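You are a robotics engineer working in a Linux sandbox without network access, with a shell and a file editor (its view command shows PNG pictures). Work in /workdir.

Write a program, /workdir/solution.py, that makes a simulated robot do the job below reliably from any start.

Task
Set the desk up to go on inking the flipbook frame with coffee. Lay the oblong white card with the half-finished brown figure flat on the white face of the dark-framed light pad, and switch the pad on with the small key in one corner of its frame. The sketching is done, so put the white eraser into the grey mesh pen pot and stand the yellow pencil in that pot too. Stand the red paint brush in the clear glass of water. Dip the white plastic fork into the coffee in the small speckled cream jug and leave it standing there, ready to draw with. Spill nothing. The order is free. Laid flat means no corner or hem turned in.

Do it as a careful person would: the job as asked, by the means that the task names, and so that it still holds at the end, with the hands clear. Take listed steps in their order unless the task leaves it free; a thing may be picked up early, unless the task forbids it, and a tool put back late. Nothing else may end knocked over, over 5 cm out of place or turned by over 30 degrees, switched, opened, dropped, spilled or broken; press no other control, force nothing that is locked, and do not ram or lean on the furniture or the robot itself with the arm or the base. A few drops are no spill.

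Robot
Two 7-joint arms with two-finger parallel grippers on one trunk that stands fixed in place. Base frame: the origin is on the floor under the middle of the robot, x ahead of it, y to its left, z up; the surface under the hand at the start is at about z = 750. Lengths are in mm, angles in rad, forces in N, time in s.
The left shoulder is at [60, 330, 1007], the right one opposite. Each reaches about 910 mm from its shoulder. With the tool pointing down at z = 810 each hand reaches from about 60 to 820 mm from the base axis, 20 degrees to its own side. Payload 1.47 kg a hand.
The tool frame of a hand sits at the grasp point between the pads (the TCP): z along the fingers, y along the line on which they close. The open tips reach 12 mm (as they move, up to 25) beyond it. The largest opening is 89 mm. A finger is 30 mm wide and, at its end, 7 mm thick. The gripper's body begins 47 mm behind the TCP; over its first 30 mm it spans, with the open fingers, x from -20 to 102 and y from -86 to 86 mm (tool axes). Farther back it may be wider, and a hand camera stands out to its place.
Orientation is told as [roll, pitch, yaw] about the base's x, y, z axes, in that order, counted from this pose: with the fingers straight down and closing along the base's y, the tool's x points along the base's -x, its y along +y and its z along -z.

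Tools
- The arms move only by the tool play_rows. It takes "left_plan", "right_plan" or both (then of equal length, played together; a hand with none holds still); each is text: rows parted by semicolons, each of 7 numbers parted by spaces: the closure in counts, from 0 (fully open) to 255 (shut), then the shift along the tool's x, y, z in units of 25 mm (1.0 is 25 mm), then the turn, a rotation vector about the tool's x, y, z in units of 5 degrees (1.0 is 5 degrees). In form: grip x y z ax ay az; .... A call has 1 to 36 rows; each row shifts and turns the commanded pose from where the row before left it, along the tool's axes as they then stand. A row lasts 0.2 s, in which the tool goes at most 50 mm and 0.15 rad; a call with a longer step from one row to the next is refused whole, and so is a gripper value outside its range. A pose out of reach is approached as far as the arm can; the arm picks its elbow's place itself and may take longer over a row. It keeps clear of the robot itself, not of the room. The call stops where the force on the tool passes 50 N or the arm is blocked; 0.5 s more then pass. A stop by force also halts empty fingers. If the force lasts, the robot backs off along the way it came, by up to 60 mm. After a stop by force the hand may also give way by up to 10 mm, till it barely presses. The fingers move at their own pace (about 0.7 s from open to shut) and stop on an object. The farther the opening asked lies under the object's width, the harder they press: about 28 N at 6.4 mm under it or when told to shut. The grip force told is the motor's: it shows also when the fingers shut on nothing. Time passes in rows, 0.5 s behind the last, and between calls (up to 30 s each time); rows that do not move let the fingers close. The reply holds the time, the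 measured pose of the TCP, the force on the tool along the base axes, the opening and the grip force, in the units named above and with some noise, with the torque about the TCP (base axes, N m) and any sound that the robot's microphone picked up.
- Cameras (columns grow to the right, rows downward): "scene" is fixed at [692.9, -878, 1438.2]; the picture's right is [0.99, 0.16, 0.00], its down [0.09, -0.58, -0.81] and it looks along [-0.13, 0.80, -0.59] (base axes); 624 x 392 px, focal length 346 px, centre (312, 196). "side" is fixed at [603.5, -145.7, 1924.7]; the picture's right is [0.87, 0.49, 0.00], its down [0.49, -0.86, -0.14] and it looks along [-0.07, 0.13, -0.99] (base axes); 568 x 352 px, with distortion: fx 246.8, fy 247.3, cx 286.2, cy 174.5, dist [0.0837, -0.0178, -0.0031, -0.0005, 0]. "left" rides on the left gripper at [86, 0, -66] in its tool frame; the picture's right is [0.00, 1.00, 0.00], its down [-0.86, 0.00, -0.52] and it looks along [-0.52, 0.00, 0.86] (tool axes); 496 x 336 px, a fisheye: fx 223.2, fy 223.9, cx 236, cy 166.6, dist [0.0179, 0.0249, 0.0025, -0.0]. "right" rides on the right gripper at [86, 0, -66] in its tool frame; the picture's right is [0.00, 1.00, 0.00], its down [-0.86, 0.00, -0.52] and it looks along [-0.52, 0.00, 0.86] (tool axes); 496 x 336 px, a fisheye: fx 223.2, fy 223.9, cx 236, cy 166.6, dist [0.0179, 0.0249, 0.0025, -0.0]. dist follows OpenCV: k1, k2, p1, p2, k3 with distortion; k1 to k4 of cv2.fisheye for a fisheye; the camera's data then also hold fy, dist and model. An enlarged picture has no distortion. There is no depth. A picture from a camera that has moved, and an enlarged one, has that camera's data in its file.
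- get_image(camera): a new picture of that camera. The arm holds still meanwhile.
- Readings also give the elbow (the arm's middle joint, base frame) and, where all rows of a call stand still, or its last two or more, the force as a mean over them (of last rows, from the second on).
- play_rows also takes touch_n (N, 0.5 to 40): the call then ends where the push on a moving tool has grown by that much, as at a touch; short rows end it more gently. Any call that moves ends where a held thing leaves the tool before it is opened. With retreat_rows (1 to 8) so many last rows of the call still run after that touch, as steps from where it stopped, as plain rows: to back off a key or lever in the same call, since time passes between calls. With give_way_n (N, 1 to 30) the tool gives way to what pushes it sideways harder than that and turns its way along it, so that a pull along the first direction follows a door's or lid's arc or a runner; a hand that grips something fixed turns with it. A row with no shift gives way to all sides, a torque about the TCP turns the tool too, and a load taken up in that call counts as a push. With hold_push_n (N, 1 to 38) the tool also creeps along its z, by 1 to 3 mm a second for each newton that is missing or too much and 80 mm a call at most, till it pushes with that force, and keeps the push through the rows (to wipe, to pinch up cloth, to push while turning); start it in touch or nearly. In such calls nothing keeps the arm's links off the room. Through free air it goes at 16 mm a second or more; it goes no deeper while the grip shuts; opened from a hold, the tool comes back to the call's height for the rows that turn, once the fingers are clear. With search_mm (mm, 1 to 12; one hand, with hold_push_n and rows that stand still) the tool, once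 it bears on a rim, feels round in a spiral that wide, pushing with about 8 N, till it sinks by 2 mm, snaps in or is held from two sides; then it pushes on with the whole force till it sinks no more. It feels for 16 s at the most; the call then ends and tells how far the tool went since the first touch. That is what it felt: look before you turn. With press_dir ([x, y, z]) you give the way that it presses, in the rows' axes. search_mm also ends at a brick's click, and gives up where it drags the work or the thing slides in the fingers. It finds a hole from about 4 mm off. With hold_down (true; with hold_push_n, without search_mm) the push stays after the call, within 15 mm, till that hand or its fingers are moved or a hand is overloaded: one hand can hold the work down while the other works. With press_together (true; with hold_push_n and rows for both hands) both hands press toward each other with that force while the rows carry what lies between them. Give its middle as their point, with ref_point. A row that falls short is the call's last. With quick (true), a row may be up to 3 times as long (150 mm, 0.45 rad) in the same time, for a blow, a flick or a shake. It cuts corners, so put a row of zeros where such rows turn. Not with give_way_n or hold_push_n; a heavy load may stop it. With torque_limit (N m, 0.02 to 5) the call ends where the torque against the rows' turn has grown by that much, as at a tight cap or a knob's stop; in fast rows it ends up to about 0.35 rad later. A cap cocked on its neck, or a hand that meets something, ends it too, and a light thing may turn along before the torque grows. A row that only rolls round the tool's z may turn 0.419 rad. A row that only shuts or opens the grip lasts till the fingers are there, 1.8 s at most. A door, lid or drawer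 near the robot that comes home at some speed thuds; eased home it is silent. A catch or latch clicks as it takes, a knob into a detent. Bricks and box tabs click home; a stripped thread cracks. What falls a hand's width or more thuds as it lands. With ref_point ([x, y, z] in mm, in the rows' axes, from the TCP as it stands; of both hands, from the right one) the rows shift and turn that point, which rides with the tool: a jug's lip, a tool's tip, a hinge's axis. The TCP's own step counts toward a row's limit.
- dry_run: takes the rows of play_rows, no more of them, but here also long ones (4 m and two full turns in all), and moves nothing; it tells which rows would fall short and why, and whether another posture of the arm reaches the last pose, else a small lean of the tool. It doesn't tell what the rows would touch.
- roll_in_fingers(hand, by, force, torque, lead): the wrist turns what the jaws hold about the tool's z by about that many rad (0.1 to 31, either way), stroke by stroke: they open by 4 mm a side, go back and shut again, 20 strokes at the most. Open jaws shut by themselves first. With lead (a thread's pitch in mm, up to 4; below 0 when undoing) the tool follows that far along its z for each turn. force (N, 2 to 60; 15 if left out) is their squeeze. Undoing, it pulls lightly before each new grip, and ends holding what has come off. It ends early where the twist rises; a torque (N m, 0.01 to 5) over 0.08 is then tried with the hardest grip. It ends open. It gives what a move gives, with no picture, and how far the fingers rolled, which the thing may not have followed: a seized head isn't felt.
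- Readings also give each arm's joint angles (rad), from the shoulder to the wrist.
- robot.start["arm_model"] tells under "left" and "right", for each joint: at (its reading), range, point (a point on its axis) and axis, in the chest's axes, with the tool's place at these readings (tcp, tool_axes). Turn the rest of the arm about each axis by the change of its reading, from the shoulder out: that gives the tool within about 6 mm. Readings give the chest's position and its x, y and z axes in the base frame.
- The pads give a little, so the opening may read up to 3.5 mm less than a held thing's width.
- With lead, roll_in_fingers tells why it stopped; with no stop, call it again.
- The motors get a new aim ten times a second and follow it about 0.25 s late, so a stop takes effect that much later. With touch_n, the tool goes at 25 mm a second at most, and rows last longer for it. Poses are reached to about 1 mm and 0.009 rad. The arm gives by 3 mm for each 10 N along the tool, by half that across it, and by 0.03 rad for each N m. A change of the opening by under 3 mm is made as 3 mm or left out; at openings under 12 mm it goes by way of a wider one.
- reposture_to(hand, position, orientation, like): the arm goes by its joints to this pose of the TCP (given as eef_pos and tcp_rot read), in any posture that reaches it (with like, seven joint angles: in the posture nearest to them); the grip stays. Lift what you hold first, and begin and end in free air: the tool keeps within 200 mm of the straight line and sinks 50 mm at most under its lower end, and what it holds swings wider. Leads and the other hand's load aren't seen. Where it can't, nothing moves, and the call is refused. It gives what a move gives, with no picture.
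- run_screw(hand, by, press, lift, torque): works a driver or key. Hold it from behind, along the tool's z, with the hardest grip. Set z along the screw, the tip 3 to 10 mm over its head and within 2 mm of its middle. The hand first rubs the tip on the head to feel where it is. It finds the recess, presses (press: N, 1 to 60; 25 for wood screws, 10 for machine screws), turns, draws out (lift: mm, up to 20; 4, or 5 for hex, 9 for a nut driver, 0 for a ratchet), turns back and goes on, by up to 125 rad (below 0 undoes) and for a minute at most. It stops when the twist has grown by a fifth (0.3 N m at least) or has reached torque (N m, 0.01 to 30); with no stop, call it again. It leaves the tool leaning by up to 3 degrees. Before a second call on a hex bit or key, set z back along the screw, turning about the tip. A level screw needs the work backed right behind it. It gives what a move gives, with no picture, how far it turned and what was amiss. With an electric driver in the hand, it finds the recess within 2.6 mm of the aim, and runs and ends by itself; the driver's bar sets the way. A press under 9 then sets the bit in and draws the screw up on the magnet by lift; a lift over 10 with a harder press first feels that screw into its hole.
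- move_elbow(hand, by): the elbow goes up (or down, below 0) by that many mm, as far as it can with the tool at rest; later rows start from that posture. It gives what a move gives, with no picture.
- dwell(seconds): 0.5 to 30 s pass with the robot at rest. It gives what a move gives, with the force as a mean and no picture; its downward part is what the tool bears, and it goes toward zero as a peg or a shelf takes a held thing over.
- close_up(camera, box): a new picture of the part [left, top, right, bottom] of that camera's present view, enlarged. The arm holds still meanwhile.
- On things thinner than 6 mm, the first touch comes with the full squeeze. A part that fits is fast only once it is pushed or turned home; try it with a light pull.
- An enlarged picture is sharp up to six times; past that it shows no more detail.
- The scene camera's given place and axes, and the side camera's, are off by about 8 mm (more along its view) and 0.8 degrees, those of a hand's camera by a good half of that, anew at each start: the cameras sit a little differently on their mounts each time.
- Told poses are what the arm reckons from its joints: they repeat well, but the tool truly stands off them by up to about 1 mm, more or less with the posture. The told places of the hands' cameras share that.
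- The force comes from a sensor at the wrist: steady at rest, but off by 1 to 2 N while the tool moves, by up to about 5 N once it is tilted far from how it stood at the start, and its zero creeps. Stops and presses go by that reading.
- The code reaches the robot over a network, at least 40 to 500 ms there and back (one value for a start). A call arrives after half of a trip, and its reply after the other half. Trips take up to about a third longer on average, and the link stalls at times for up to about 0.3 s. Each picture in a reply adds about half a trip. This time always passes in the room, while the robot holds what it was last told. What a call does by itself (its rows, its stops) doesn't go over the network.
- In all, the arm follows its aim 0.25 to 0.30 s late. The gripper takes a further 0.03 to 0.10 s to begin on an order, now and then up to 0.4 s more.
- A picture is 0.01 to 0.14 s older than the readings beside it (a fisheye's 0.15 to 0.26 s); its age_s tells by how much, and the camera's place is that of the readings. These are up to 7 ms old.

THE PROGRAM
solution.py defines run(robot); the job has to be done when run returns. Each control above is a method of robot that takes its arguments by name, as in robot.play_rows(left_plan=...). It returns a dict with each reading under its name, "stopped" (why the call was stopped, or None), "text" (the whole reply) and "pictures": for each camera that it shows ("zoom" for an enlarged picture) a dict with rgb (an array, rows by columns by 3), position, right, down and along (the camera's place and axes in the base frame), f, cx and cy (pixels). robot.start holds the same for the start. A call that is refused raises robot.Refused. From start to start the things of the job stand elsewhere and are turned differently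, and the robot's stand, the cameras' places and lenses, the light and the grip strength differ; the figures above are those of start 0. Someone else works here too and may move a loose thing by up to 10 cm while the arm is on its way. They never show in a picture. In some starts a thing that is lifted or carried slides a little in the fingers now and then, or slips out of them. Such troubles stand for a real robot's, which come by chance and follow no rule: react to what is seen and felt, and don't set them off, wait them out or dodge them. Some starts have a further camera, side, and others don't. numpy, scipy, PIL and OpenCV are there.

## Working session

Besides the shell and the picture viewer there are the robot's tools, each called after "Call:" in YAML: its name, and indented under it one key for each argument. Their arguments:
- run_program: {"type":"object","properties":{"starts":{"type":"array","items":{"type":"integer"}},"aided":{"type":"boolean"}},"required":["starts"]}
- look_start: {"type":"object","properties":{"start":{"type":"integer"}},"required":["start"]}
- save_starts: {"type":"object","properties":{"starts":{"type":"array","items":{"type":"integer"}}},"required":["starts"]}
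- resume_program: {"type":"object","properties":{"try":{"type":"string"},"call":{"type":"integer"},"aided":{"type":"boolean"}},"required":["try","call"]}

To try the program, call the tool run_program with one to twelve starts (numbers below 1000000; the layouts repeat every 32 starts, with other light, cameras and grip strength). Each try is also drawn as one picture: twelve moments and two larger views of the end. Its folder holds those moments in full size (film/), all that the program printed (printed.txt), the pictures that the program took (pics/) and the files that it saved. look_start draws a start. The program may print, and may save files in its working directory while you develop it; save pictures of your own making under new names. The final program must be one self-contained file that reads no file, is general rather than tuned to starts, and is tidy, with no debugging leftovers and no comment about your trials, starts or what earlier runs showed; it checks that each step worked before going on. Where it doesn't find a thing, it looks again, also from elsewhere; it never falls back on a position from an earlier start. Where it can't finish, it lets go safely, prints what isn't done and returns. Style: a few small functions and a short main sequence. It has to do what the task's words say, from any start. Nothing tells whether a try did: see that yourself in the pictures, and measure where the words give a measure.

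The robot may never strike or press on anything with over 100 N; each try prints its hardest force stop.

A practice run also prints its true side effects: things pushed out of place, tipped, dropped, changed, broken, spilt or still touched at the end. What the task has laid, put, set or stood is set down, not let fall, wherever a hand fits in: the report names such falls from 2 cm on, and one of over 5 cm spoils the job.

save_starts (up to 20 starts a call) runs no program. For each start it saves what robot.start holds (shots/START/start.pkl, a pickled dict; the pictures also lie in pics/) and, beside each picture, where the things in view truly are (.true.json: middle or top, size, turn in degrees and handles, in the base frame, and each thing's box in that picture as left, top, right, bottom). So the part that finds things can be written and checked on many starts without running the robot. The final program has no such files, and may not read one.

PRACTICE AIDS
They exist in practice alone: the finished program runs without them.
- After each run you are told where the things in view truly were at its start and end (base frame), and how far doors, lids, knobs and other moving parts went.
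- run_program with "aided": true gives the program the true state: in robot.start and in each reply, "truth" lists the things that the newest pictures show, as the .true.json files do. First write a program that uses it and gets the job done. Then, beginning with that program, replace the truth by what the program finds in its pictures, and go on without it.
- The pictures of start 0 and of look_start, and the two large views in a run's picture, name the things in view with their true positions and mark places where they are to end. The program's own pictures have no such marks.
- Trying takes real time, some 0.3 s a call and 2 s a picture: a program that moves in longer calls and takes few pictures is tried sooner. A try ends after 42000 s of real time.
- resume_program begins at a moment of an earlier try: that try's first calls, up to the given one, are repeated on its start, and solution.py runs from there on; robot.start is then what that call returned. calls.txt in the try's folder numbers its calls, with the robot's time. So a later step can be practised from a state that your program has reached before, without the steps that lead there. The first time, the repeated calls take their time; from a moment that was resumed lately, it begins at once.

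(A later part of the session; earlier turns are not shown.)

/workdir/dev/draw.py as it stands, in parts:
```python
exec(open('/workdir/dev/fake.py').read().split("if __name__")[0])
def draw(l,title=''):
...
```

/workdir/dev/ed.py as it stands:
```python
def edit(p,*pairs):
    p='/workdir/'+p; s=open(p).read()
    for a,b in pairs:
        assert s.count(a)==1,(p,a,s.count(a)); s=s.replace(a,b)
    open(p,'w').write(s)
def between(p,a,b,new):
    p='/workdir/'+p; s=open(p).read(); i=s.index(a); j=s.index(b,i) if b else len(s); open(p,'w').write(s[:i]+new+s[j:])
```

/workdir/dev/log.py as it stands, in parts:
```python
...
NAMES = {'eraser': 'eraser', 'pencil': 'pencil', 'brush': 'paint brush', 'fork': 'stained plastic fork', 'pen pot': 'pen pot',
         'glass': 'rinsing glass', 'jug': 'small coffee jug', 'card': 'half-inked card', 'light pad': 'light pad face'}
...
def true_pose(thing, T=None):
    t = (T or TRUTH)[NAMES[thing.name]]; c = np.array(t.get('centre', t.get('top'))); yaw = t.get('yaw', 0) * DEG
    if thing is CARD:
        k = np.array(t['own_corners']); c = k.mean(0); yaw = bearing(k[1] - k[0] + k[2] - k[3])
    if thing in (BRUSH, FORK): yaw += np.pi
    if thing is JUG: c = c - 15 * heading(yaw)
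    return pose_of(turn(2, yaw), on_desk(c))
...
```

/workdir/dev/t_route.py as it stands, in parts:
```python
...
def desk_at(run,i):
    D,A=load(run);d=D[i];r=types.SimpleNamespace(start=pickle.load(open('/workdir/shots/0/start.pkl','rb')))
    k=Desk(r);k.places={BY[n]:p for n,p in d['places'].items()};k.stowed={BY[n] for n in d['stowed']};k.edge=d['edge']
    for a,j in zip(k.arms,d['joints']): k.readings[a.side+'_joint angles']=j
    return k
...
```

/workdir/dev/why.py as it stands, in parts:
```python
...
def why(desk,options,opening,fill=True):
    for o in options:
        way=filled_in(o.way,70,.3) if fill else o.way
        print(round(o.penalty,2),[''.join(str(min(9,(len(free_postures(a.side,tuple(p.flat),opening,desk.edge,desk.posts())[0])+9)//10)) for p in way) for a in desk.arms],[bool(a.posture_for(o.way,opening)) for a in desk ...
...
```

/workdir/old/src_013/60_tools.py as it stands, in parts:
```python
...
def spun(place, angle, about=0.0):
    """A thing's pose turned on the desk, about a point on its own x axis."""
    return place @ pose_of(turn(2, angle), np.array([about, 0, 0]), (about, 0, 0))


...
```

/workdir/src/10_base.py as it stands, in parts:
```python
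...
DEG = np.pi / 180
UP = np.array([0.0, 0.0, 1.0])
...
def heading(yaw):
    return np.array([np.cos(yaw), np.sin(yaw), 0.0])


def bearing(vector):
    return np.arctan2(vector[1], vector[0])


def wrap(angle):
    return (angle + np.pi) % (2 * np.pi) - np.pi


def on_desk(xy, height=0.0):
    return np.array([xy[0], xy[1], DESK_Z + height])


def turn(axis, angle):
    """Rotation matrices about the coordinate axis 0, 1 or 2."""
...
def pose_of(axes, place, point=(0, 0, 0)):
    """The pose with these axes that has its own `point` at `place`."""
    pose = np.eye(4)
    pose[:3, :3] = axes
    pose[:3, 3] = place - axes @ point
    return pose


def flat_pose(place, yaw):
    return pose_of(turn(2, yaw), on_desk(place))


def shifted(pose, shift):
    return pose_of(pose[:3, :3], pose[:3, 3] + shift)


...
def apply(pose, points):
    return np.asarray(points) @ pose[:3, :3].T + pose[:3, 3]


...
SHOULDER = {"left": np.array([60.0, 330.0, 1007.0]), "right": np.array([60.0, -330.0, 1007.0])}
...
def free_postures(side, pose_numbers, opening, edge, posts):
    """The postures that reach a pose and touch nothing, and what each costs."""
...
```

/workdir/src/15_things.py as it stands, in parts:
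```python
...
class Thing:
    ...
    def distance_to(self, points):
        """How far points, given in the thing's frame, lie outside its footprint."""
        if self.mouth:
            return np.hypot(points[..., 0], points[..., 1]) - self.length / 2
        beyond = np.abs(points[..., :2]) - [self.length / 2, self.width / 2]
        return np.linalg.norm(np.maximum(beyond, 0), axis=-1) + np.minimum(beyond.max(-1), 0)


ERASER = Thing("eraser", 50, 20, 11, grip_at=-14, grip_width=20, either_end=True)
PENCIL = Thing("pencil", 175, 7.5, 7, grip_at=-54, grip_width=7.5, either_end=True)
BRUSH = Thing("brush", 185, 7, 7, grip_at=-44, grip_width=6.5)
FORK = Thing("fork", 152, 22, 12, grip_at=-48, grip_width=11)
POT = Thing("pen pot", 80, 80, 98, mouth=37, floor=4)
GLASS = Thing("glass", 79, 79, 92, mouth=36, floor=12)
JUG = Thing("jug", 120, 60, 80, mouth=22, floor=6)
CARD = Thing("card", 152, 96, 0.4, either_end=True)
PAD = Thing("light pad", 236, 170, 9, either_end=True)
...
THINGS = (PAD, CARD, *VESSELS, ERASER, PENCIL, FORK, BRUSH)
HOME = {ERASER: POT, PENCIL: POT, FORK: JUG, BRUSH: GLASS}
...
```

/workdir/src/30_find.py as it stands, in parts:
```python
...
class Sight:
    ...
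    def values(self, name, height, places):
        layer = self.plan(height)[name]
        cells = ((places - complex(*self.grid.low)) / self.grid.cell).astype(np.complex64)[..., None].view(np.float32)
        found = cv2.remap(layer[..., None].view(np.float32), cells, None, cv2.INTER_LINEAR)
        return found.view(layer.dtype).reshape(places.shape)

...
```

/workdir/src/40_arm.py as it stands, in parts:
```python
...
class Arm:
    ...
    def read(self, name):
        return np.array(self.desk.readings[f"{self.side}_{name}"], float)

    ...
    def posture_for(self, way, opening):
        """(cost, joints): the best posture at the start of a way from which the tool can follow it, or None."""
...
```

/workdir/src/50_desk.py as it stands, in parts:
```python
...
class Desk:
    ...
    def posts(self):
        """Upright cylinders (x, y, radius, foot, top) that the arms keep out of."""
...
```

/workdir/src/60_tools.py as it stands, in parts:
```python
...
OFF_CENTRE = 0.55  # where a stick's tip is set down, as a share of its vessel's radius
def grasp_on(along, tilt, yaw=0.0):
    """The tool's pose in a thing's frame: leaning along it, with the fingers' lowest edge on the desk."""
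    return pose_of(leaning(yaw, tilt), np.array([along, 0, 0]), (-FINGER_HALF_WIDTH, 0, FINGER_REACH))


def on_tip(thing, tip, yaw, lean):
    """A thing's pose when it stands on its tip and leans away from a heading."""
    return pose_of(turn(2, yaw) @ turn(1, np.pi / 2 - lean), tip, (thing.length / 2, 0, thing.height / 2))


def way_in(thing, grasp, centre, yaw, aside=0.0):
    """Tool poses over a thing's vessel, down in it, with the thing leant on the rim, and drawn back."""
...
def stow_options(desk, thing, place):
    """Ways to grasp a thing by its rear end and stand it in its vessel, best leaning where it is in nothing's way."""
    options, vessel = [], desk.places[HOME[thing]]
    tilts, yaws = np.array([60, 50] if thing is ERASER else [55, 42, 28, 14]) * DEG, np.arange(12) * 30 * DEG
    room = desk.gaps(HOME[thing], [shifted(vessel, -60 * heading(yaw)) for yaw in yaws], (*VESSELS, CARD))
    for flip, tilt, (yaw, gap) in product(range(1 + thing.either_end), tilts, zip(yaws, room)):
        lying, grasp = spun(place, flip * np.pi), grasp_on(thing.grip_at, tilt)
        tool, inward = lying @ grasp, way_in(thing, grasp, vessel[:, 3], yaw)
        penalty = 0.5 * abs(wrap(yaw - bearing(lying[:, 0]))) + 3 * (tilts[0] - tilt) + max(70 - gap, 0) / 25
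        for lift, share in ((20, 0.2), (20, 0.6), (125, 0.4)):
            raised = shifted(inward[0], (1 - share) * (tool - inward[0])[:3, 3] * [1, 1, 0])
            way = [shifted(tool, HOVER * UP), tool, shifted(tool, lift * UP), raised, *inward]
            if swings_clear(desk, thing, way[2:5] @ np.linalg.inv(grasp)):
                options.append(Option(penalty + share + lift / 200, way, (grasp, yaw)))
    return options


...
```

```bash
cd /workdir && for r in runs/026_*; do echo $r; grep -E "FAILED|HEARD|cpu|edge" $r/notes.txt 2>/dev/null| cut -c1-220; done; grep -E "jug|fork" runs/026_start21/notes.txt | head -12; cat dev/t_route.py dev/why.py dev/fake.py
```

```text
runs/026_start20
[84s c40 #12] edge 330.0 pad-395 329.0 [(array([1.3, 1.1, 1.5]), array([103.3, 101.7, 100. ])), (array([ 2. , -1.7,  2. ]), array([100. , 104. , 105.1]))]
[300s c166 #31] FAILED stow the fork is no longer where it was
[552s c313 #55] cpu 73.71 wall 725.48
runs/026_start21
[81s c41 #12] edge 380.0 pad-395 379.0 [(array([-0.6,  3.8,  9. ]), array([100.7, 100.2, 100. ])), (array([ 1.7, -0.7,  0.4]), array([105.9, 105.7, 100. ]))]
[169s c94 #21] FAILED approach no arm can get there
[207s c100 #23] FAILED approach no arm can get there
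[247s c106 #25] FAILED approach no arm can get there
[285s c112 #27] FAILED approach no arm can get there
[324s c118 #29] FAILED approach no arm can get there
[564s c264 #54] FAILED approach no arm can get there
[601s c270 #56] FAILED approach no arm can get there
[641s c276 #58] FAILED approach no arm can get there
[679s c282 #60] FAILED approach no arm can get there
[716s c288 #62] FAILED approach no arm can get there
[759s c299 #65] cpu 385.53 wall 1129.75
runs/026_start22
[78s c41 #12] edge 180.0 pad-395 179.0 [(array([ 2.4, -0.9, -6.7]), array([100. , 101.9, 103.8])), (array([ 1.2,  9.3, -5.7]), array([103.9, 101.9, 100. ]))]
[260s c159 #28] FAILED move stopped in row 7 (left hand): the held thing left the tool; the commanded pose is now the measured one
[504s c316 #49] FAILED call it found no way there; nothing moved
[524s c326 #50] FAILED call it found no way there; nothing moved
[524s c326 #50] FAILED call it found no way there; nothing moved
[528s c328 #50] FAILED call it found no way there; nothing moved
[579s c363 #57] cpu 83.26 wall 815.55
runs/026_start23
[81s c41 #12] edge 280.0 pad-395 279.0 [(array([4.5, 1.8, 0.7]), array([102.6, 102.7, 100. ])), (array([ 0.2,  2.1, -1.9]), array([104.5, 102.6, 100. ]))]
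[136s c77 #17] HEARD heard: thud
[136s c77 #17] FAILED move stopped in row 17 (left hand): the held thing left the tool; the commanded pose is now the measured one
[498s c312 #61] cpu 73.26 wall 652.17
runs/026_start24
[84s c43 #12] edge 280.0 pad-395 279.6 [(array([ 2.6, -1.2,  0.8]), array([100. , 103.4, 102.9])), (array([ 1.1, -3.4, -9.1]), array([106.7, 102.9, 100. ]))]
[454s c283 #50] cpu 72.66 wall 625.33
runs/026_start36
[87s c42 #12] edge 380.0 pad-395 377.0 [(array([ 2.5,  0.8, 18.3]), array([116.5, 111.1, 100. ])), (array([3.3, 2.6, 8.4]), array([100.5, 101.2, 100. ]))]
[446s c252 #48] cpu 70.5 wall 601.12
[36s c30 #9] find jug take_stock 0.36 [ 934.6 -343.4   98.5] 
[36s c30 #9] find fork take_stock 0.86 [ 476.6 -291.4   67.5] 
[81s c41 #12] find jug locate 0.73 [ 931.6 -342.    90. ] 
[164s c91 #20] find jug locate 0.7 [ 932.  -342.    88.7] 
[164s c91 #20] is_home fork False
[169s c94 #21] find fork locate 0.96 [ 475.4 -292.    67.6] 
[203s c97 #22] find jug locate 0.71 [ 932.  -342.    88.9] 
[203s c97 #22] is_home fork False
[207s c100 #23] find fork locate 0.95 [ 475.6 -291.8   67.4] 
[242s c103 #24] find jug locate 0.71 [ 931.6 -342.4   89.1] 
[242s c103 #24] is_home fork False
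[247s c106 #25] find fork locate 0.95 [ 475.4 -291.6   67.5] 
exec(open('/workdir/dev/off.py').read())
def desk_at(run,i):
    D,A=load(run);d=D[i];r=types.SimpleNamespace(start=pickle.load(open('/workdir/shots/0/start.pkl','rb')))
    k=Desk(r);k.places={BY[n]:p for n,p in d['places'].items()};k.stowed={BY[n] for n in d['stowed']};k.edge=d['edge']
    for a,j in zip(k.arms,d['joints']): k.readings[a.side+'_joint angles']=j
    return k
if __name__=='__main__':
    k=desk_at('014_start14',41); print(k.places[CARD][:2,3],[a.joints for a in k.arms])
    arm,j,o=k.plan(carry_options(k,k.places[CARD]),22);print(arm.side,j,[x for x in forward(arm.side,j)[:4]])
    b=np.vstack([hand_balls(89),(0,0,15,20)]);ar=b,k.edge,k.posts(),arm.other
    print(clearance(arm.side,j+np.arange(0,201,20)[:,None]*arm.rising(j),*ar),arm.rising(j)*100)
    print(clearance(arm.side,arm.joints+np.arange(0,201,20)[:,None]*arm.rising(arm.joints),*ar))
    print(clearance(arm.side,np.linspace(arm.joints,j,20),*ar)); print(np.array(k.posts()))
    print(clearance(arm.side,np.linspace(arm.joints,j,20),*ar[:3]))
exec(open('/workdir/dev/t_route.py').read().split("if __name__")[0])
def why(desk,options,opening,fill=True):
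    for o in options:
        way=filled_in(o.way,70,.3) if fill else o.way
        print(round(o.penalty,2),[''.join(str(min(9,(len(free_postures(a.side,tuple(p.flat),opening,desk.edge,desk.posts())[0])+9)//10)) for p in way) for a in desk.arms],[bool(a.posture_for(o.way,opening)) for a in desk.arms])
def track(arm,way,opening):
    d=arm.desk; P=lambda p,w=opening: free_postures(arm.side,tuple(p.flat),w,d.edge,d.posts())[0]
    j=P(way[0],89); out=[len(j)]
    for p in filled_in(way,70,.3)[1:]:
        a=P(p); jump=cdist(j,a); sm=jump.min(1,initial=9)<.65; out.append(int(sm.sum()))
        if not sm.any(): return out,j[[0,len(j)//2,-1]],len(a),jump.min(initial=9)
        j=a[jump.argmin(1)[sm]]
    return out
exec(open('/workdir/dev/off.py').read())
import json,os
def layout(s):
    if s>=100: return random_layout(s)
    T={}
    for f in glob.glob(f'/workdir/shots/{s}/**/*.true.json',recursive=True):
        for t in json.load(open(f))['things']: T[t['name']]=t
    return {th:true_pose(th,T) for th in THINGS if NAMES[th.name] in T}
def random_layout(s):
    r=np.random.default_rng(s); c=np.array([r.choice([510,560,610,660,660,710]),r.choice([-70,-20,-20,30])])
    l={CARD:flat_pose(c,-np.pi/2),PAD:flat_pose(c+(65,240),-np.pi/2)}
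    R={POT:(-290,-10,60,480),GLASS:(-265,20,-550,-180),JUG:(-45,235,-345,25),ERASER:(-290,-60,-160,190),PENCIL:(-285,150,-110,220),FORK:(-270,190,-330,30),BRUSH:(-75,270,-480,-160)}
    for t,(a,b,u,v) in R.items():
        while 1:
            p=flat_pose(c+(r.uniform(a,b),r.uniform(u,v)),r.uniform(-np.pi,np.pi)); pts=apply(p,t.outline)
            if min(np.linalg.norm((p[:3,3]-S)[:2]) for S in SHOULDER.values())>(830 if t is JUG else 790) or pts[:,0].min()<c[0]-325: continue
            if min(o.distance_to(apply(np.linalg.inv(q),pts)).min()-25*(o in (POT,GLASS)) for o,q in l.items() if t.mouth or o is not CARD)>8: break
        l[t]=p
    return l
class Fake:
    class Refused(Exception): pass
    def __init__(s,l):
        s.start=pickle.load(open('/workdir/shots/0/start.pkl','rb')); s.l=l; s.q={h:np.array(s.start[h+'_joint angles']) for h in SHOULDER}; s.n=0; s.lit=False; s.home=set(); s.ev=[]
        s.w={h:89 for h in SHOULDER}; s.held=8; s.T={h:pose_of(*forward(h,s.q[h])[:2:-1]) for h in SHOULDER}; s.travel=0
    def reply(s,text=''):
        s.n+=1; r=dict(stopped=None,text=text)
        for h,T in s.T.items():
            r.update({h+'_joint angles':s.q[h],h+'_eef_pos':T[:3,3],h+'_tcp_rot':Rotation.from_matrix(T[:3,:3]@turn(1,np.pi)).as_euler('xyz'),h+'_grip_width':s.w[h]})
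        return r
    def dwell(s,seconds): return s.reply()
    def reposture_to(s,hand,position,orientation,like):
        s.travel+=np.abs(s.q[hand]-like).max(); s.q[hand]=np.array(like); s.T[hand]=pose_of(*forward(hand,s.q[hand])[:2:-1]); return s.reply()
    def dry_run(s,**k): return s.reply('every row is in reach')
    def play_rows(s,left_plan=None,right_plan=None,**k):
        h='left' if left_plan else 'right'
        for row in (left_plan or right_plan).split(';'):
            v=np.array(row.split(),float); s.T[h]=s.T[h]@pose_of(Rotation.from_rotvec(v[4:]*5*DEG).as_matrix(),v[1:4]*25); s.w[h]=max(89*(1-v[0]/255),s.held)
            J=inverse(h,s.T[h])
            if len(J): s.q[h]=J[np.linalg.norm(J-s.q[h],axis=1).argmin()]
        return s.reply()
def world(d): return d.robot
Desk.look=lambda s,arm,box=None: s
Desk.spot=lambda s,t,v,trust=0: s.places[t]
Desk.confirm=lambda s,t,a: (setattr(s.robot,'held',t.grip_width or (s.robot.held if t.mouth else 1)),s.places[t])[1]
Arm.settle=lambda s,d: None
def take_stock(s):
    s.survey(); s.edge=s.robot.l[CARD][0,3]-330
    s.places={t:spun(p,np.pi*(t.either_end and p[1,0]>0)) for t,p in s.robot.l.items()}
    for v in VESSELS: s.locate(v)
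Desk.take_stock=take_stock
def shows_pad_lit(d,p,c): return d.robot.lit
def is_home(d,t):
    d.locate(HOME[t]); d.tops[t]=getattr(d.robot,t.name,None); return t in d.robot.home
hook(globals(),'stand_in',lambda r,d,a,t,g,yaw:setattr(d.robot,t.name,-heading(yaw)*{BRUSH:67,FORK:38,PENCIL:56}[t]))
hook(globals(),'press_key',lambda r,d,f:setattr(d.robot,'lit',True)); hook(globals(),'carry_home',lambda r,d,t:d.robot.home.add(t))
EV=[]
def attempt(desk,step,*t):
    try: return step(desk,*t)
    except Failed as e: return str(e)
for n in ('bring_within_reach','lift_off_card','rake_options'): hook(globals(),n,None,lambda d,t,n=n:EV.append(n[:5]+' '+t.name))
def note(*a):
    if a[0]=='FAILED': EV.append('F:'+str([x for x,_ in stack()][:4])+a[2][:30])
def trial(s):
    EV.clear(); free_postures.cache_clear(); r=Fake(layout(s)); t=time.time(); _run(r)
    ev=[f'{e} x{EV.count(e)}' for e in dict.fromkeys(EV)]
    print(s,r.l[CARD][:2,3],'calls',r.n,'rad',round(r.travel),'cpu',round(time.time()-t),ev,flush=True)
if __name__=='__main__':
    for s in eval("np.r_["+sys.argv[1]+"]"): trial(int(s))
```

```bash
cd /workdir && python - <<'EOF'
exec(open('/workdir/dev/why.py').read())
k=desk_at('026_start21',22); R=k.arms[1]
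def way_in2(thing, grasp, centre, yaw, s, aside=0.0):
    vessel = HOME[thing]
    depth, off_centre = vessel.height - vessel.floor, OFF_CENTRE * vessel.mouth
    foot = on_desk(centre, vessel.floor) + s*off_centre * heading(yaw + aside)
    slant = s*np.arctan2(off_centre * np.cos(aside), depth)
    to_rim = off_centre * np.cos(aside) + np.sqrt((vessel.mouth - 5) ** 2 - (off_centre * np.sin(aside)) ** 2)
    leant = on_tip(thing, foot, yaw, s*np.arctan2(to_rim, depth)) @ grasp
    return [on_tip(thing, on_desk(centre, vessel.height + 25) - 25 * np.tan(slant) * heading(yaw), yaw, slant) @ grasp,
            on_tip(thing, foot, yaw, slant) @ grasp, leant, shifted(leant, -55 * leant[:3, 2])]
for x in (900,915,932,950,965,980,995):
  k.places[JUG]=flat_pose((x,-342),1.57)
  for s in (1,-1):
    o=[]
    for tilt in (55,42,28,14):
        w=way_in2(FORK,grasp_on(FORK.grip_at,tilt*DEG),k.places[JUG][:,3],np.pi,s)
        r=R.posture_for(w,33)
        o.append((tilt,[len(free_postures('right',tuple(p.flat),33,k.edge,k.posts())[0]) for p in w],r and round(float(r[0]),1)))
    print(x,s,o)
EOF
```

```text
900 1 [(55, [0, 0, 0, 0], None), (42, [0, 55, 0, 0], None), (28, [79, 111, 33, 66], None), (14, [187, 485, 96, 125], 1.4)]
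900 -1 [(55, [81, 84, 449, 490], 1.0), (42, [143, 258, 452, 454], 1.8), (28, [524, 449, 62, 115], 3.8), (14, [229, 68, 0, 0], None)]
915 1 [(55, [0, 0, 0, 0], None), (42, [0, 41, 0, 0], None), (28, [63, 92, 0, 52], None), (14, [141, 439, 70, 117], 1.4)]
915 -1 [(55, [69, 75, 356, 472], 1.0), (42, [117, 144, 461, 459], 1.9), (28, [522, 458, 54, 114], 3.9), (14, [229, 74, 0, 0], None)]
932 1 [(55, [0, 0, 0, 0], None), (42, [0, 0, 0, 0], None), (28, [38, 74, 0, 35], None), (14, [109, 231, 10, 103], None)]
932 -1 [(55, [58, 60, 150, 439], 3.1), (42, [106, 119, 468, 465], 2.0), (28, [510, 458, 48, 114], 4.8), (14, [229, 79, 0, 0], None)]
950 1 [(55, [0, 0, 0, 0], None), (42, [0, 0, 0, 0], None), (28, [0, 48, 0, 0], None), (14, [36, 97, 0, 86], None)]
950 -1 [(55, [41, 36, 125, 321], None), (42, [95, 95, 471, 480], 2.1), (28, [448, 341, 46, 111], None), (14, [226, 51, 0, 0], None)]
965 1 [(55, [0, 0, 0, 0], None), (42, [0, 0, 0, 0], None), (28, [0, 0, 0, 0], None), (14, [0, 0, 0, 65], None)]
965 -1 [(55, [1, 0, 106, 214], None), (42, [79, 66, 427, 484], 2.3), (28, [263, 97, 42, 109], None), (14, [219, 21, 0, 0], None)]
980 1 [(55, [0, 0, 0, 0], None), (42, [0, 0, 0, 0], None), (28, [0, 0, 0, 0], None), (14, [0, 0, 0, 2], None)]
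980 -1 [(55, [0, 0, 83, 129], None), (42, [60, 0, 194, 488], None), (28, [159, 0, 1, 101], None), (14, [186, 0, 0, 0], None)]
995 1 [(55, [0, 0, 0, 0], None), (42, [0, 0, 0, 0], None), (28, [0, 0, 0, 0], None), (14, [0, 0, 0, 0], None)]
995 -1 [(55, [0, 0, 51, 115], None), (42, [2, 0, 52, 489], None), (28, [71, 0, 0, 92], None), (14, [0, 0, 0, 0], None)]
```

```bash
cd /workdir && python - <<'EOF'
exec(open('/workdir/dev/ed.py').read())
edit('src/60_tools.py',('''    """Ways to grasp a thing by its rear end and stand it in its vessel, best leaning where it is in nothing's way."""
''','''    """Ways to grasp a thing by its rear end and stand it in its vessel, best leaning where it is in nothing's way.

    A stick leans away from the hand, or toward it if that spares the arm a stretch.
    """
'''),('''    for flip, tilt, (yaw, gap) in product(range(1 + thing.either_end), tilts, zip(yaws, room)):
        lying, grasp = spun(place, flip * np.pi), grasp_on(thing.grip_at, tilt)
        tool, inward = lying @ grasp, way_in(thing, grasp, vessel[:, 3], yaw)
        penalty = 0.5 * abs(wrap(yaw - bearing(lying[:, 0]))) + 3 * (tilts[0] - tilt) + max(70 - gap, 0) / 25
''','''    rolls, axis = (0,) if thing is ERASER else (0, np.pi), thing.height / 2 * UP
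    for flip, tilt, (yaw, gap), roll in product(range(1 + thing.either_end), tilts, zip(yaws, room), rolls):
        lying, grasp = spun(place, flip * np.pi), grasp_on(thing.grip_at, tilt)
        tool, grasp = lying @ grasp, pose_of(turn(0, roll), axis, axis) @ grasp
        inward, twist = way_in(thing, grasp, vessel[:, 3], yaw), abs(wrap(yaw + roll - bearing(lying[:, 0])))
        penalty = 0.5 * (twist + roll) + 3 * (tilts[0] - tilt) + max(70 - gap, 0) / 25
'''))
edit('dev/fake.py',("def layout(s):\n","""KNOWN={20:[(660,30),(532,66,127),(425,538,0),(390,-30,-118),(918,-279,26),(739,-390,0),(580,-83,87),(762,-103,34)],
21:[(710,-20),(633,123,160),(565,297,0),(591,193,-177),(692,-211,86),(558,-551,0),(477,-289,-112),(933,-326,88)],
22:[(510,-70),(269,84,12),(413,359,0),(439,26,114),(853,-416,63),(370,-309,0),(591,-95,27),(557,-286,132)],
23:[(610,-20),(335,-18,110),(645,414,0),(437,90,99),(776,-337,-112),(493,-416,0),(477,-113,98),(650,-177,160)],
24:[(610,-20),(414,6,27),(500,274,0),(554,-202,-117),(608,-326,2),(626,-505,0),(340,-309,-138),(692,-200,-83)],
}
def layout(s):
    if s in KNOWN:
        c,*rest=KNOWN[s]; l={CARD:flat_pose(c,-np.pi/2),PAD:flat_pose(np.add(c,(65,240)),-np.pi/2)}
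        for t,(x,y,a) in zip((ERASER,POT,PENCIL,BRUSH,GLASS,FORK,JUG),rest): l[t]=true_pose(t,{NAMES[t.name]:dict(centre=(x,y,0),yaw=a)})
        return l
"""))
exec(open('/workdir/dev/fake.py').read().split("if __name__")[0])
L=[layout(s) for s in range(25)]
for t in THINGS[2:]:
    P=np.array([l[t][:2,3] for l in L if t in l]); C=np.array([l[CARD][:2,3] for l in L if t in l])
    d=np.sort([min(np.linalg.norm(p-S[:2]) for S in SHOULDER.values()) for p in P])
    print(t.name,'abs',P.min(0),P.max(0),'rel',(P-C).min(0),(P-C).max(0),'mean',(P-C).mean(0),'sd',(P-C).std(0),'far',d[-4:],'rad',np.sort(np.linalg.norm(P-C-(P-C).mean(0),axis=1))[[6,12,18,-2,-1]])
print([tuple(l[CARD][:2,3].round().astype(int).tolist()) for l in L])
import itertools
for a,b in itertools.combinations(THINGS,2):
    g=np.sort([min(b.distance_to(apply(np.linalg.inv(l[b])@l[a],a.outline)).min(),a.distance_to(apply(np.linalg.inv(l[a])@l[b],b.outline)).min()) for l in L if a in l and b in l])[:3]
    if g[0]<60: print(a.name,b.name,g.round(),end='; ')
EOF
```

```text
pen pot abs [356.  42.] [695. 538.] rel [-289.2   62. ] [ 35. 508.] mean [-151.3  356.7] sd [ 87.8 104.5] far [560.6 568.8 591.  635.7] rad [ 76.8 121.3 164.4 201.7 306. ]
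glass abs [ 355. -617.] [ 739. -202.] rel [-264. -547.] [  79. -182.] mean [-125.5 -409.8] sd [ 85.8 104.2] far [569.2 592.4 668.  681.6] rad [ 74.5 109.4 171.4 247.7 259.1]
jug abs [ 567.  -395.1] [932.5   1.3] rel [ -43.8 -344.1] [233.9  21.3] mean [  95.5 -175.3] sd [ 70.2 110.4] far [817.2 819.4 834.1 872.5] rad [ 66.9 108.2 167.8 208.4 209. ]
eraser abs [ 258. -216.] [647. 131.] rel [-290. -156.] [-60.  187.8] mean [-173.6   16.2] sd [ 80.8 101.9] far [613.3 618.7 620.8 644.9] rad [102.4 118.6 159.4 178.1 192.3]
pencil abs [ 363. -202.] [788. 197.] rel [-281. -182.] [150. 217.] mean [-130.1   37.5] sd [115.9 104.6] far [623.7 712.2 727.4 790.9] rad [ 83.2 121.4 191.6 258.1 285.7]
fork abs [ 340. -366.] [848.   9.] rel [-270. -329.] [187.8  29. ] mean [-123.3 -165. ] sd [129.6  94.3] far [589.  595.  741.1 790.1] rad [ 98.8 131.4 164.5 295.9 313.2]
brush abs [ 591. -552.] [ 918. -180.] rel [ -75.  -481.5] [ 343. -160.] mean [  88.  -344.4] sd [103.9  79. ] far [749.6 770.1 797.6 859.5] rad [ 67.3 101.6 158.1 246.1 255. ]
[(660, -20), (660, -20), (660, -70), (660, -20), (710, -20), (660, -71), (660, -20), (660, -20), (660, -70), (710, -20), (660, -70), (710, -72), (560, -20), (610, -20), (510, 30), (610, -20), (710, -20), (660, -20), (660, -70), (610, -70), (660, 30), (710, -20), (510, -70), (610, -20), (610, -20)]
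light pad card [46. 46. 46.]; light pad pen pot [31. 31. 31.]; light pad jug [41. 45. 70.]; light pad eraser [30. 49. 57.]; light pad pencil [11. 43. 44.]; light pad fork [ 52. 103. 143.]; card pen pot [-18.  82. 115.]; card jug [-10.  -6.  -5.]; card eraser [-2.  2. 11.]; card pencil [-45. -35. -28.]; card fork [-43. -33. -26.]; card brush [ 22.  85. 108.]; pen pot eraser [ 55. 106. 123.]; glass fork [43. 83. 99.]; glass brush [30. 37. 61.]; jug pencil [ 50. 105. 113.]; jug brush [28. 30. 40.]; eraser pencil [22. 36. 48.]; eraser fork [58. 60. 69.]; eraser brush [ 32. 125. 227.]; pencil fork [37. 43. 65.]; pencil brush [ 19.  44. 163.]; fork brush [ 27. 103. 103.]; 
```

```bash
cd /workdir && grep -n "roll" src/60_tools.py | head -5; python - <<'EOF'
exec(open('/workdir/dev/ed.py').read())
s=open('dev/fake.py').read()
a=s.index("    R={POT:"); b=s.index("class Fake")
s=s[:a]+'''    R={POT:(-160,350),GLASS:(-130,-400),JUG:(80,-175),ERASER:(-175,20),PENCIL:(-130,35),FORK:(-120,-160),BRUSH:(90,-340)}
    for t,m in R.items():
        while 1:
            p=flat_pose(c+m+r.choice([180,230,310])*np.sqrt(r.random())*heading(r.uniform(0,6.283))[:2],r.uniform(-np.pi,np.pi)); pts=apply(p,t.outline)
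            if min(np.linalg.norm((p[:3,3]-S)[:2]) for S in SHOULDER.values())>880 or pts[:,0].min()<c[0]-325: continue
            if pts[:,0].max()>c[0]+190 and pts[:,1].max()>c[1]-250: continue
            if min(o.distance_to(apply(np.linalg.inv(q),pts)).min()-(-20 if o is CARD else 10 if o is PAD else 5 if o is JUG else 22) for o,q in l.items() if t.mouth or o is not CARD)>0: break
        l[t]=p
    return l
'''+s[b:]
open('dev/fake.py','w').write(s)
EOF
export OMP_NUM_THREADS=1 OPENBLAS_NUM_THREADS=1; (python dev/fake.py 20:25,100:150 > /tmp/f1.txt 2>&1 &) ; (python dev/fake.py 150:205 > /tmp/f2.txt 2>&1 &); sleep 560; cat /tmp/f1.txt /tmp/f2.txt | grep -v "\[\]$" | cut -c1-250; cat /tmp/f1.txt /tmp/f2.txt | grep -c calls
```

```text
47:    rolls, axis = (0,) if thing is ERASER else (0, np.pi), thing.height / 2 * UP
48:    for flip, tilt, (yaw, gap), roll in product(range(1 + thing.either_end), tilts, zip(yaws, room), rolls):
50:        tool, grasp = lying @ grasp, pose_of(turn(0, roll), axis, axis) @ grasp
51:        inward, twist = way_in(thing, grasp, vessel[:, 3], yaw), abs(wrap(yaw + roll - bearing(lying[:, 0])))
52:        penalty = 0.5 * (twist + roll) + 3 * (tilts[0] - tilt) + max(70 - gap, 0) / 25
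20 [660.  30.] calls 147 rad 72 cpu 7 ['bring brush x1']
22 [510. -70.] calls 183 rad 102 cpu 14 ['bring brush x2', 'rake_ brush x1']
102 [610. -70.] calls 169 rad 80 cpu 13 ['bring eraser x1', 'bring brush x1']
103 [660. -20.] calls 151 rad 66 cpu 7 ['bring brush x1']
Not done: laying the card on the pad (there is no free way to slide the card to the desk's edge).
107 [510. -20.] calls 145 rad 85 cpu 77 ["F:['attempt', 'work_through', 'run', 'trial']there is no free way to slide  x2"]
Not done: laying the card on the pad (there is no free way to slide the card to the desk's edge).
108 [510.  30.] calls 117 rad 68 cpu 28 ["F:['attempt', 'work_through', 'run', 'trial']there is no free way to slide  x2"]
109 [660. -20.] calls 161 rad 84 cpu 12 ['bring brush x1']
Not done: putting the brush into the glass (no arm can get there).
110 [660.  30.] calls 138 rad 66 cpu 9 ['bring brush x2', 'rake_ brush x2', "F:['bring_within_reach', 'stow', 'attempt', 'work_through']no arm can get there x2", 'bring fork x1']
112 [560. -70.] calls 174 rad 84 cpu 12 ['bring brush x1']
Not done: laying the card on the pad (there is no free way to slide the card to the desk's edge).
114 [510. -20.] calls 167 rad 81 cpu 29 ['bring brush x1', "F:['attempt', 'work_through', 'run', 'trial']there is no free way to slide  x2"]
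116 [560. -70.] calls 169 rad 98 cpu 12 ['bring fork x1']
Not done: laying the card on the pad (there is no free way to slide the card to the desk's edge).
118 [610.  30.] calls 106 rad 61 cpu 37 ["F:['attempt', 'work_through', 'run', 'trial']there is no free way to slide  x2"]
119 [610.  30.] calls 147 rad 67 cpu 11 ['bring fork x1']
121 [560. -20.] calls 170 rad 104 cpu 11 ['lift_ jug x1']
122 [710.  30.] calls 140 rad 63 cpu 5 ['bring brush x1', 'rake_ brush x1']
124 [710.  30.] calls 184 rad 74 cpu 51 ['bring brush x1', 'lift_ jug x1', "F:['lift_off_card', 'stow', 'attempt', 'work_through']no arm can get there x1", 'bring fork x1']
128 [660. -20.] calls 152 rad 81 cpu 8 ['bring pencil x1']
Not done: laying the card on the pad (there is no free way to slide the card to the desk's edge).
129 [660. -20.] calls 144 rad 82 cpu 38 ['bring eraser x1', 'bring fork x1', 'bring brush x1', 'rake_ brush x1', "F:['attempt', 'work_through', 'run', 'trial']there is no free way to slide  x2"]
132 [710. -70.] calls 154 rad 79 cpu 9 ['bring brush x1']
Not done: laying the card on the pad (there is no free way to slide the card to the desk's edge).
151 [660. -20.] calls 107 rad 64 cpu 27 ["F:['attempt', 'work_through', 'run', 'trial']there is no free way to slide  x2"]
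152 [660. -70.] calls 141 rad 73 cpu 6 ['bring brush x1']
154 [560. -20.] calls 161 rad 85 cpu 18 ['bring brush x1']
Not done: putting the brush into the glass (no arm can get there).
156 [710. -70.] calls 132 rad 74 cpu 6 ['bring brush x2', 'rake_ brush x2', "F:['bring_within_reach', 'stow', 'attempt', 'work_through']no arm can get there x2"]
159 [710.  30.] calls 144 rad 73 cpu 8 ['bring brush x1']
Not done: laying the card on the pad (there is no free way to slide the card to the desk's edge).
160 [510. -20.] calls 137 rad 86 cpu 28 ['bring brush x1', "F:['attempt', 'work_through', 'run', 'trial']there is no free way to slide  x2"]
Not done: laying the card on the pad (there is no free way to slide the card to the desk's edge).
162 [660. -70.] calls 104 rad 61 cpu 35 ["F:['attempt', 'work_through', 'run', 'trial']there is no free way to slide  x2"]
Not done: putting the brush into the glass (no arm can get there).
164 [660. -70.] calls 119 rad 71 cpu 7 ['bring brush x2', 'rake_ brush x2', "F:['bring_within_reach', 'stow', 'attempt', 'work_through']no arm can get there x2"]
165 [660. -20.] calls 170 rad 78 cpu 9 ['bring fork x1']
166 [710. -20.] calls 165 rad 85 cpu 10 ['bring fork x1', 'bring brush x1']
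168 [610. -20.] calls 168 rad 84 cpu 11 ['bring brush x1']
169 [710. -20.] calls 164 rad 76 cpu 9 ['bring brush x1']
Not done: laying the card on the pad (there is no free way to slide the card to the desk's edge).
170 [660.  30.] calls 106 rad 64 cpu 34 ["F:['attempt', 'work_through', 'run', 'trial']there is no free way to slide  x2"]
174 [610.  30.] calls 161 rad 77 cpu 12 ['bring brush x1', 'bring fork x1']
175 [660. -20.] calls 141 rad 62 cpu 10 ['bring brush x1']
Not done: putting the brush into the glass (no arm can get there).
177 [660. -20.] calls 124 rad 59 cpu 6 ['bring brush x2', 'rake_ brush x2', "F:['bring_within_reach', 'stow', 'attempt', 'work_through']no arm can get there x2"]
Not done: laying the card on the pad (there is no free way to slide the card to the desk's edge).
179 [710.  30.] calls 129 rad 72 cpu 37 ['bring fork x1', 'bring brush x1', "F:['attempt', 'work_through', 'run', 'trial']there is no free way to slide  x2"]
Not done: putting the eraser into the pen pot (no arm can get there).
180 [560. -20.] calls 150 rad 87 cpu 13 ['bring eraser x2', 'rake_ eraser x2', "F:['bring_within_reach', 'stow', 'attempt', 'work_through']no arm can get there x2"]
Not done: putting the eraser into the pen pot (no arm can get there).
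183 [710.  30.] calls 172 rad 86 cpu 58 ['bring eraser x3', 'rake_ eraser x3', "F:['bring_within_reach', 'stow', 'attempt', 'work_through']no arm can get there x2", 'bring brush x1', 'bring fork x1']
184 [610. -70.] calls 144 rad 78 cpu 8 ['bring brush x1']
185 [560. -70.] calls 150 rad 84 cpu 10 ['bring brush x1', 'rake_ brush x1']
186 [510. -20.] calls 196 rad 111 cpu 22 ['bring brush x1']
187 [660. -20.] calls 151 rad 75 cpu 8 ['bring eraser x1', 'bring brush x1']
77
```

```bash
cd /workdir && cat dev/draw.py; sleep 150; cat /tmp/f1.txt /tmp/f2.txt | grep -A1 "Not done" | grep calls | cut -c1-5 | tr '\n' ' '; python dev/draw.py 107 108 114 160 118 129 151 162 170 179 110 156 164 177 180 183
```

```text
exec(open('/workdir/dev/fake.py').read().split("if __name__")[0])
def draw(l,title=''):
    im=np.full((420,520,3),255,np.uint8); k=0.38
    def px(p): return np.stack([260-p[...,1]*k,400-p[...,0]*k],-1).astype(np.int32)
    col={POT:(120,120,120),GLASS:(0,150,255),JUG:(150,100,0),ERASER:(0,0,0),PENCIL:(220,180,0),FORK:(0,150,0),BRUSH:(255,0,0),CARD:(0,0,0),PAD:(0,0,0)}
    for t,p in l.items():
        cv2.polylines(im,[cv2.convexHull(px(apply(p,t.outline)))],True,col[t],1)
        if t in (FORK,BRUSH,JUG): cv2.circle(im,tuple(px(apply(p,(t.length/2,0,0))).tolist()),3,col[t],-1)
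    e=l[PAD][0,3]-395; cv2.line(im,(0,int(400-e*k)),(520,int(400-e*k)),(0,0,0))
    for S in SHOULDER.values(): cv2.circle(im,tuple(px(S).tolist()),int(70*k),(0,0,255)); cv2.circle(im,tuple(px(S).tolist()),int(800*k),(220,220,255))
    cv2.putText(im,str(title),(5,20),0,0.7,(0,0,0),2); return im
if __name__=='__main__': sheet([draw(layout(int(s)),s) for s in sys.argv[1:]],4)
107 [ 108 [ 110 [ 114 [ 118 [ 129 [ 134 [ 143 [ 151 [ 156 [ 160 [ 162 [ 164 [ 170 [ 177 [ 179 [ 180 [ 183 [ 189 [ 191 [ 197 [ 204 [ 
```

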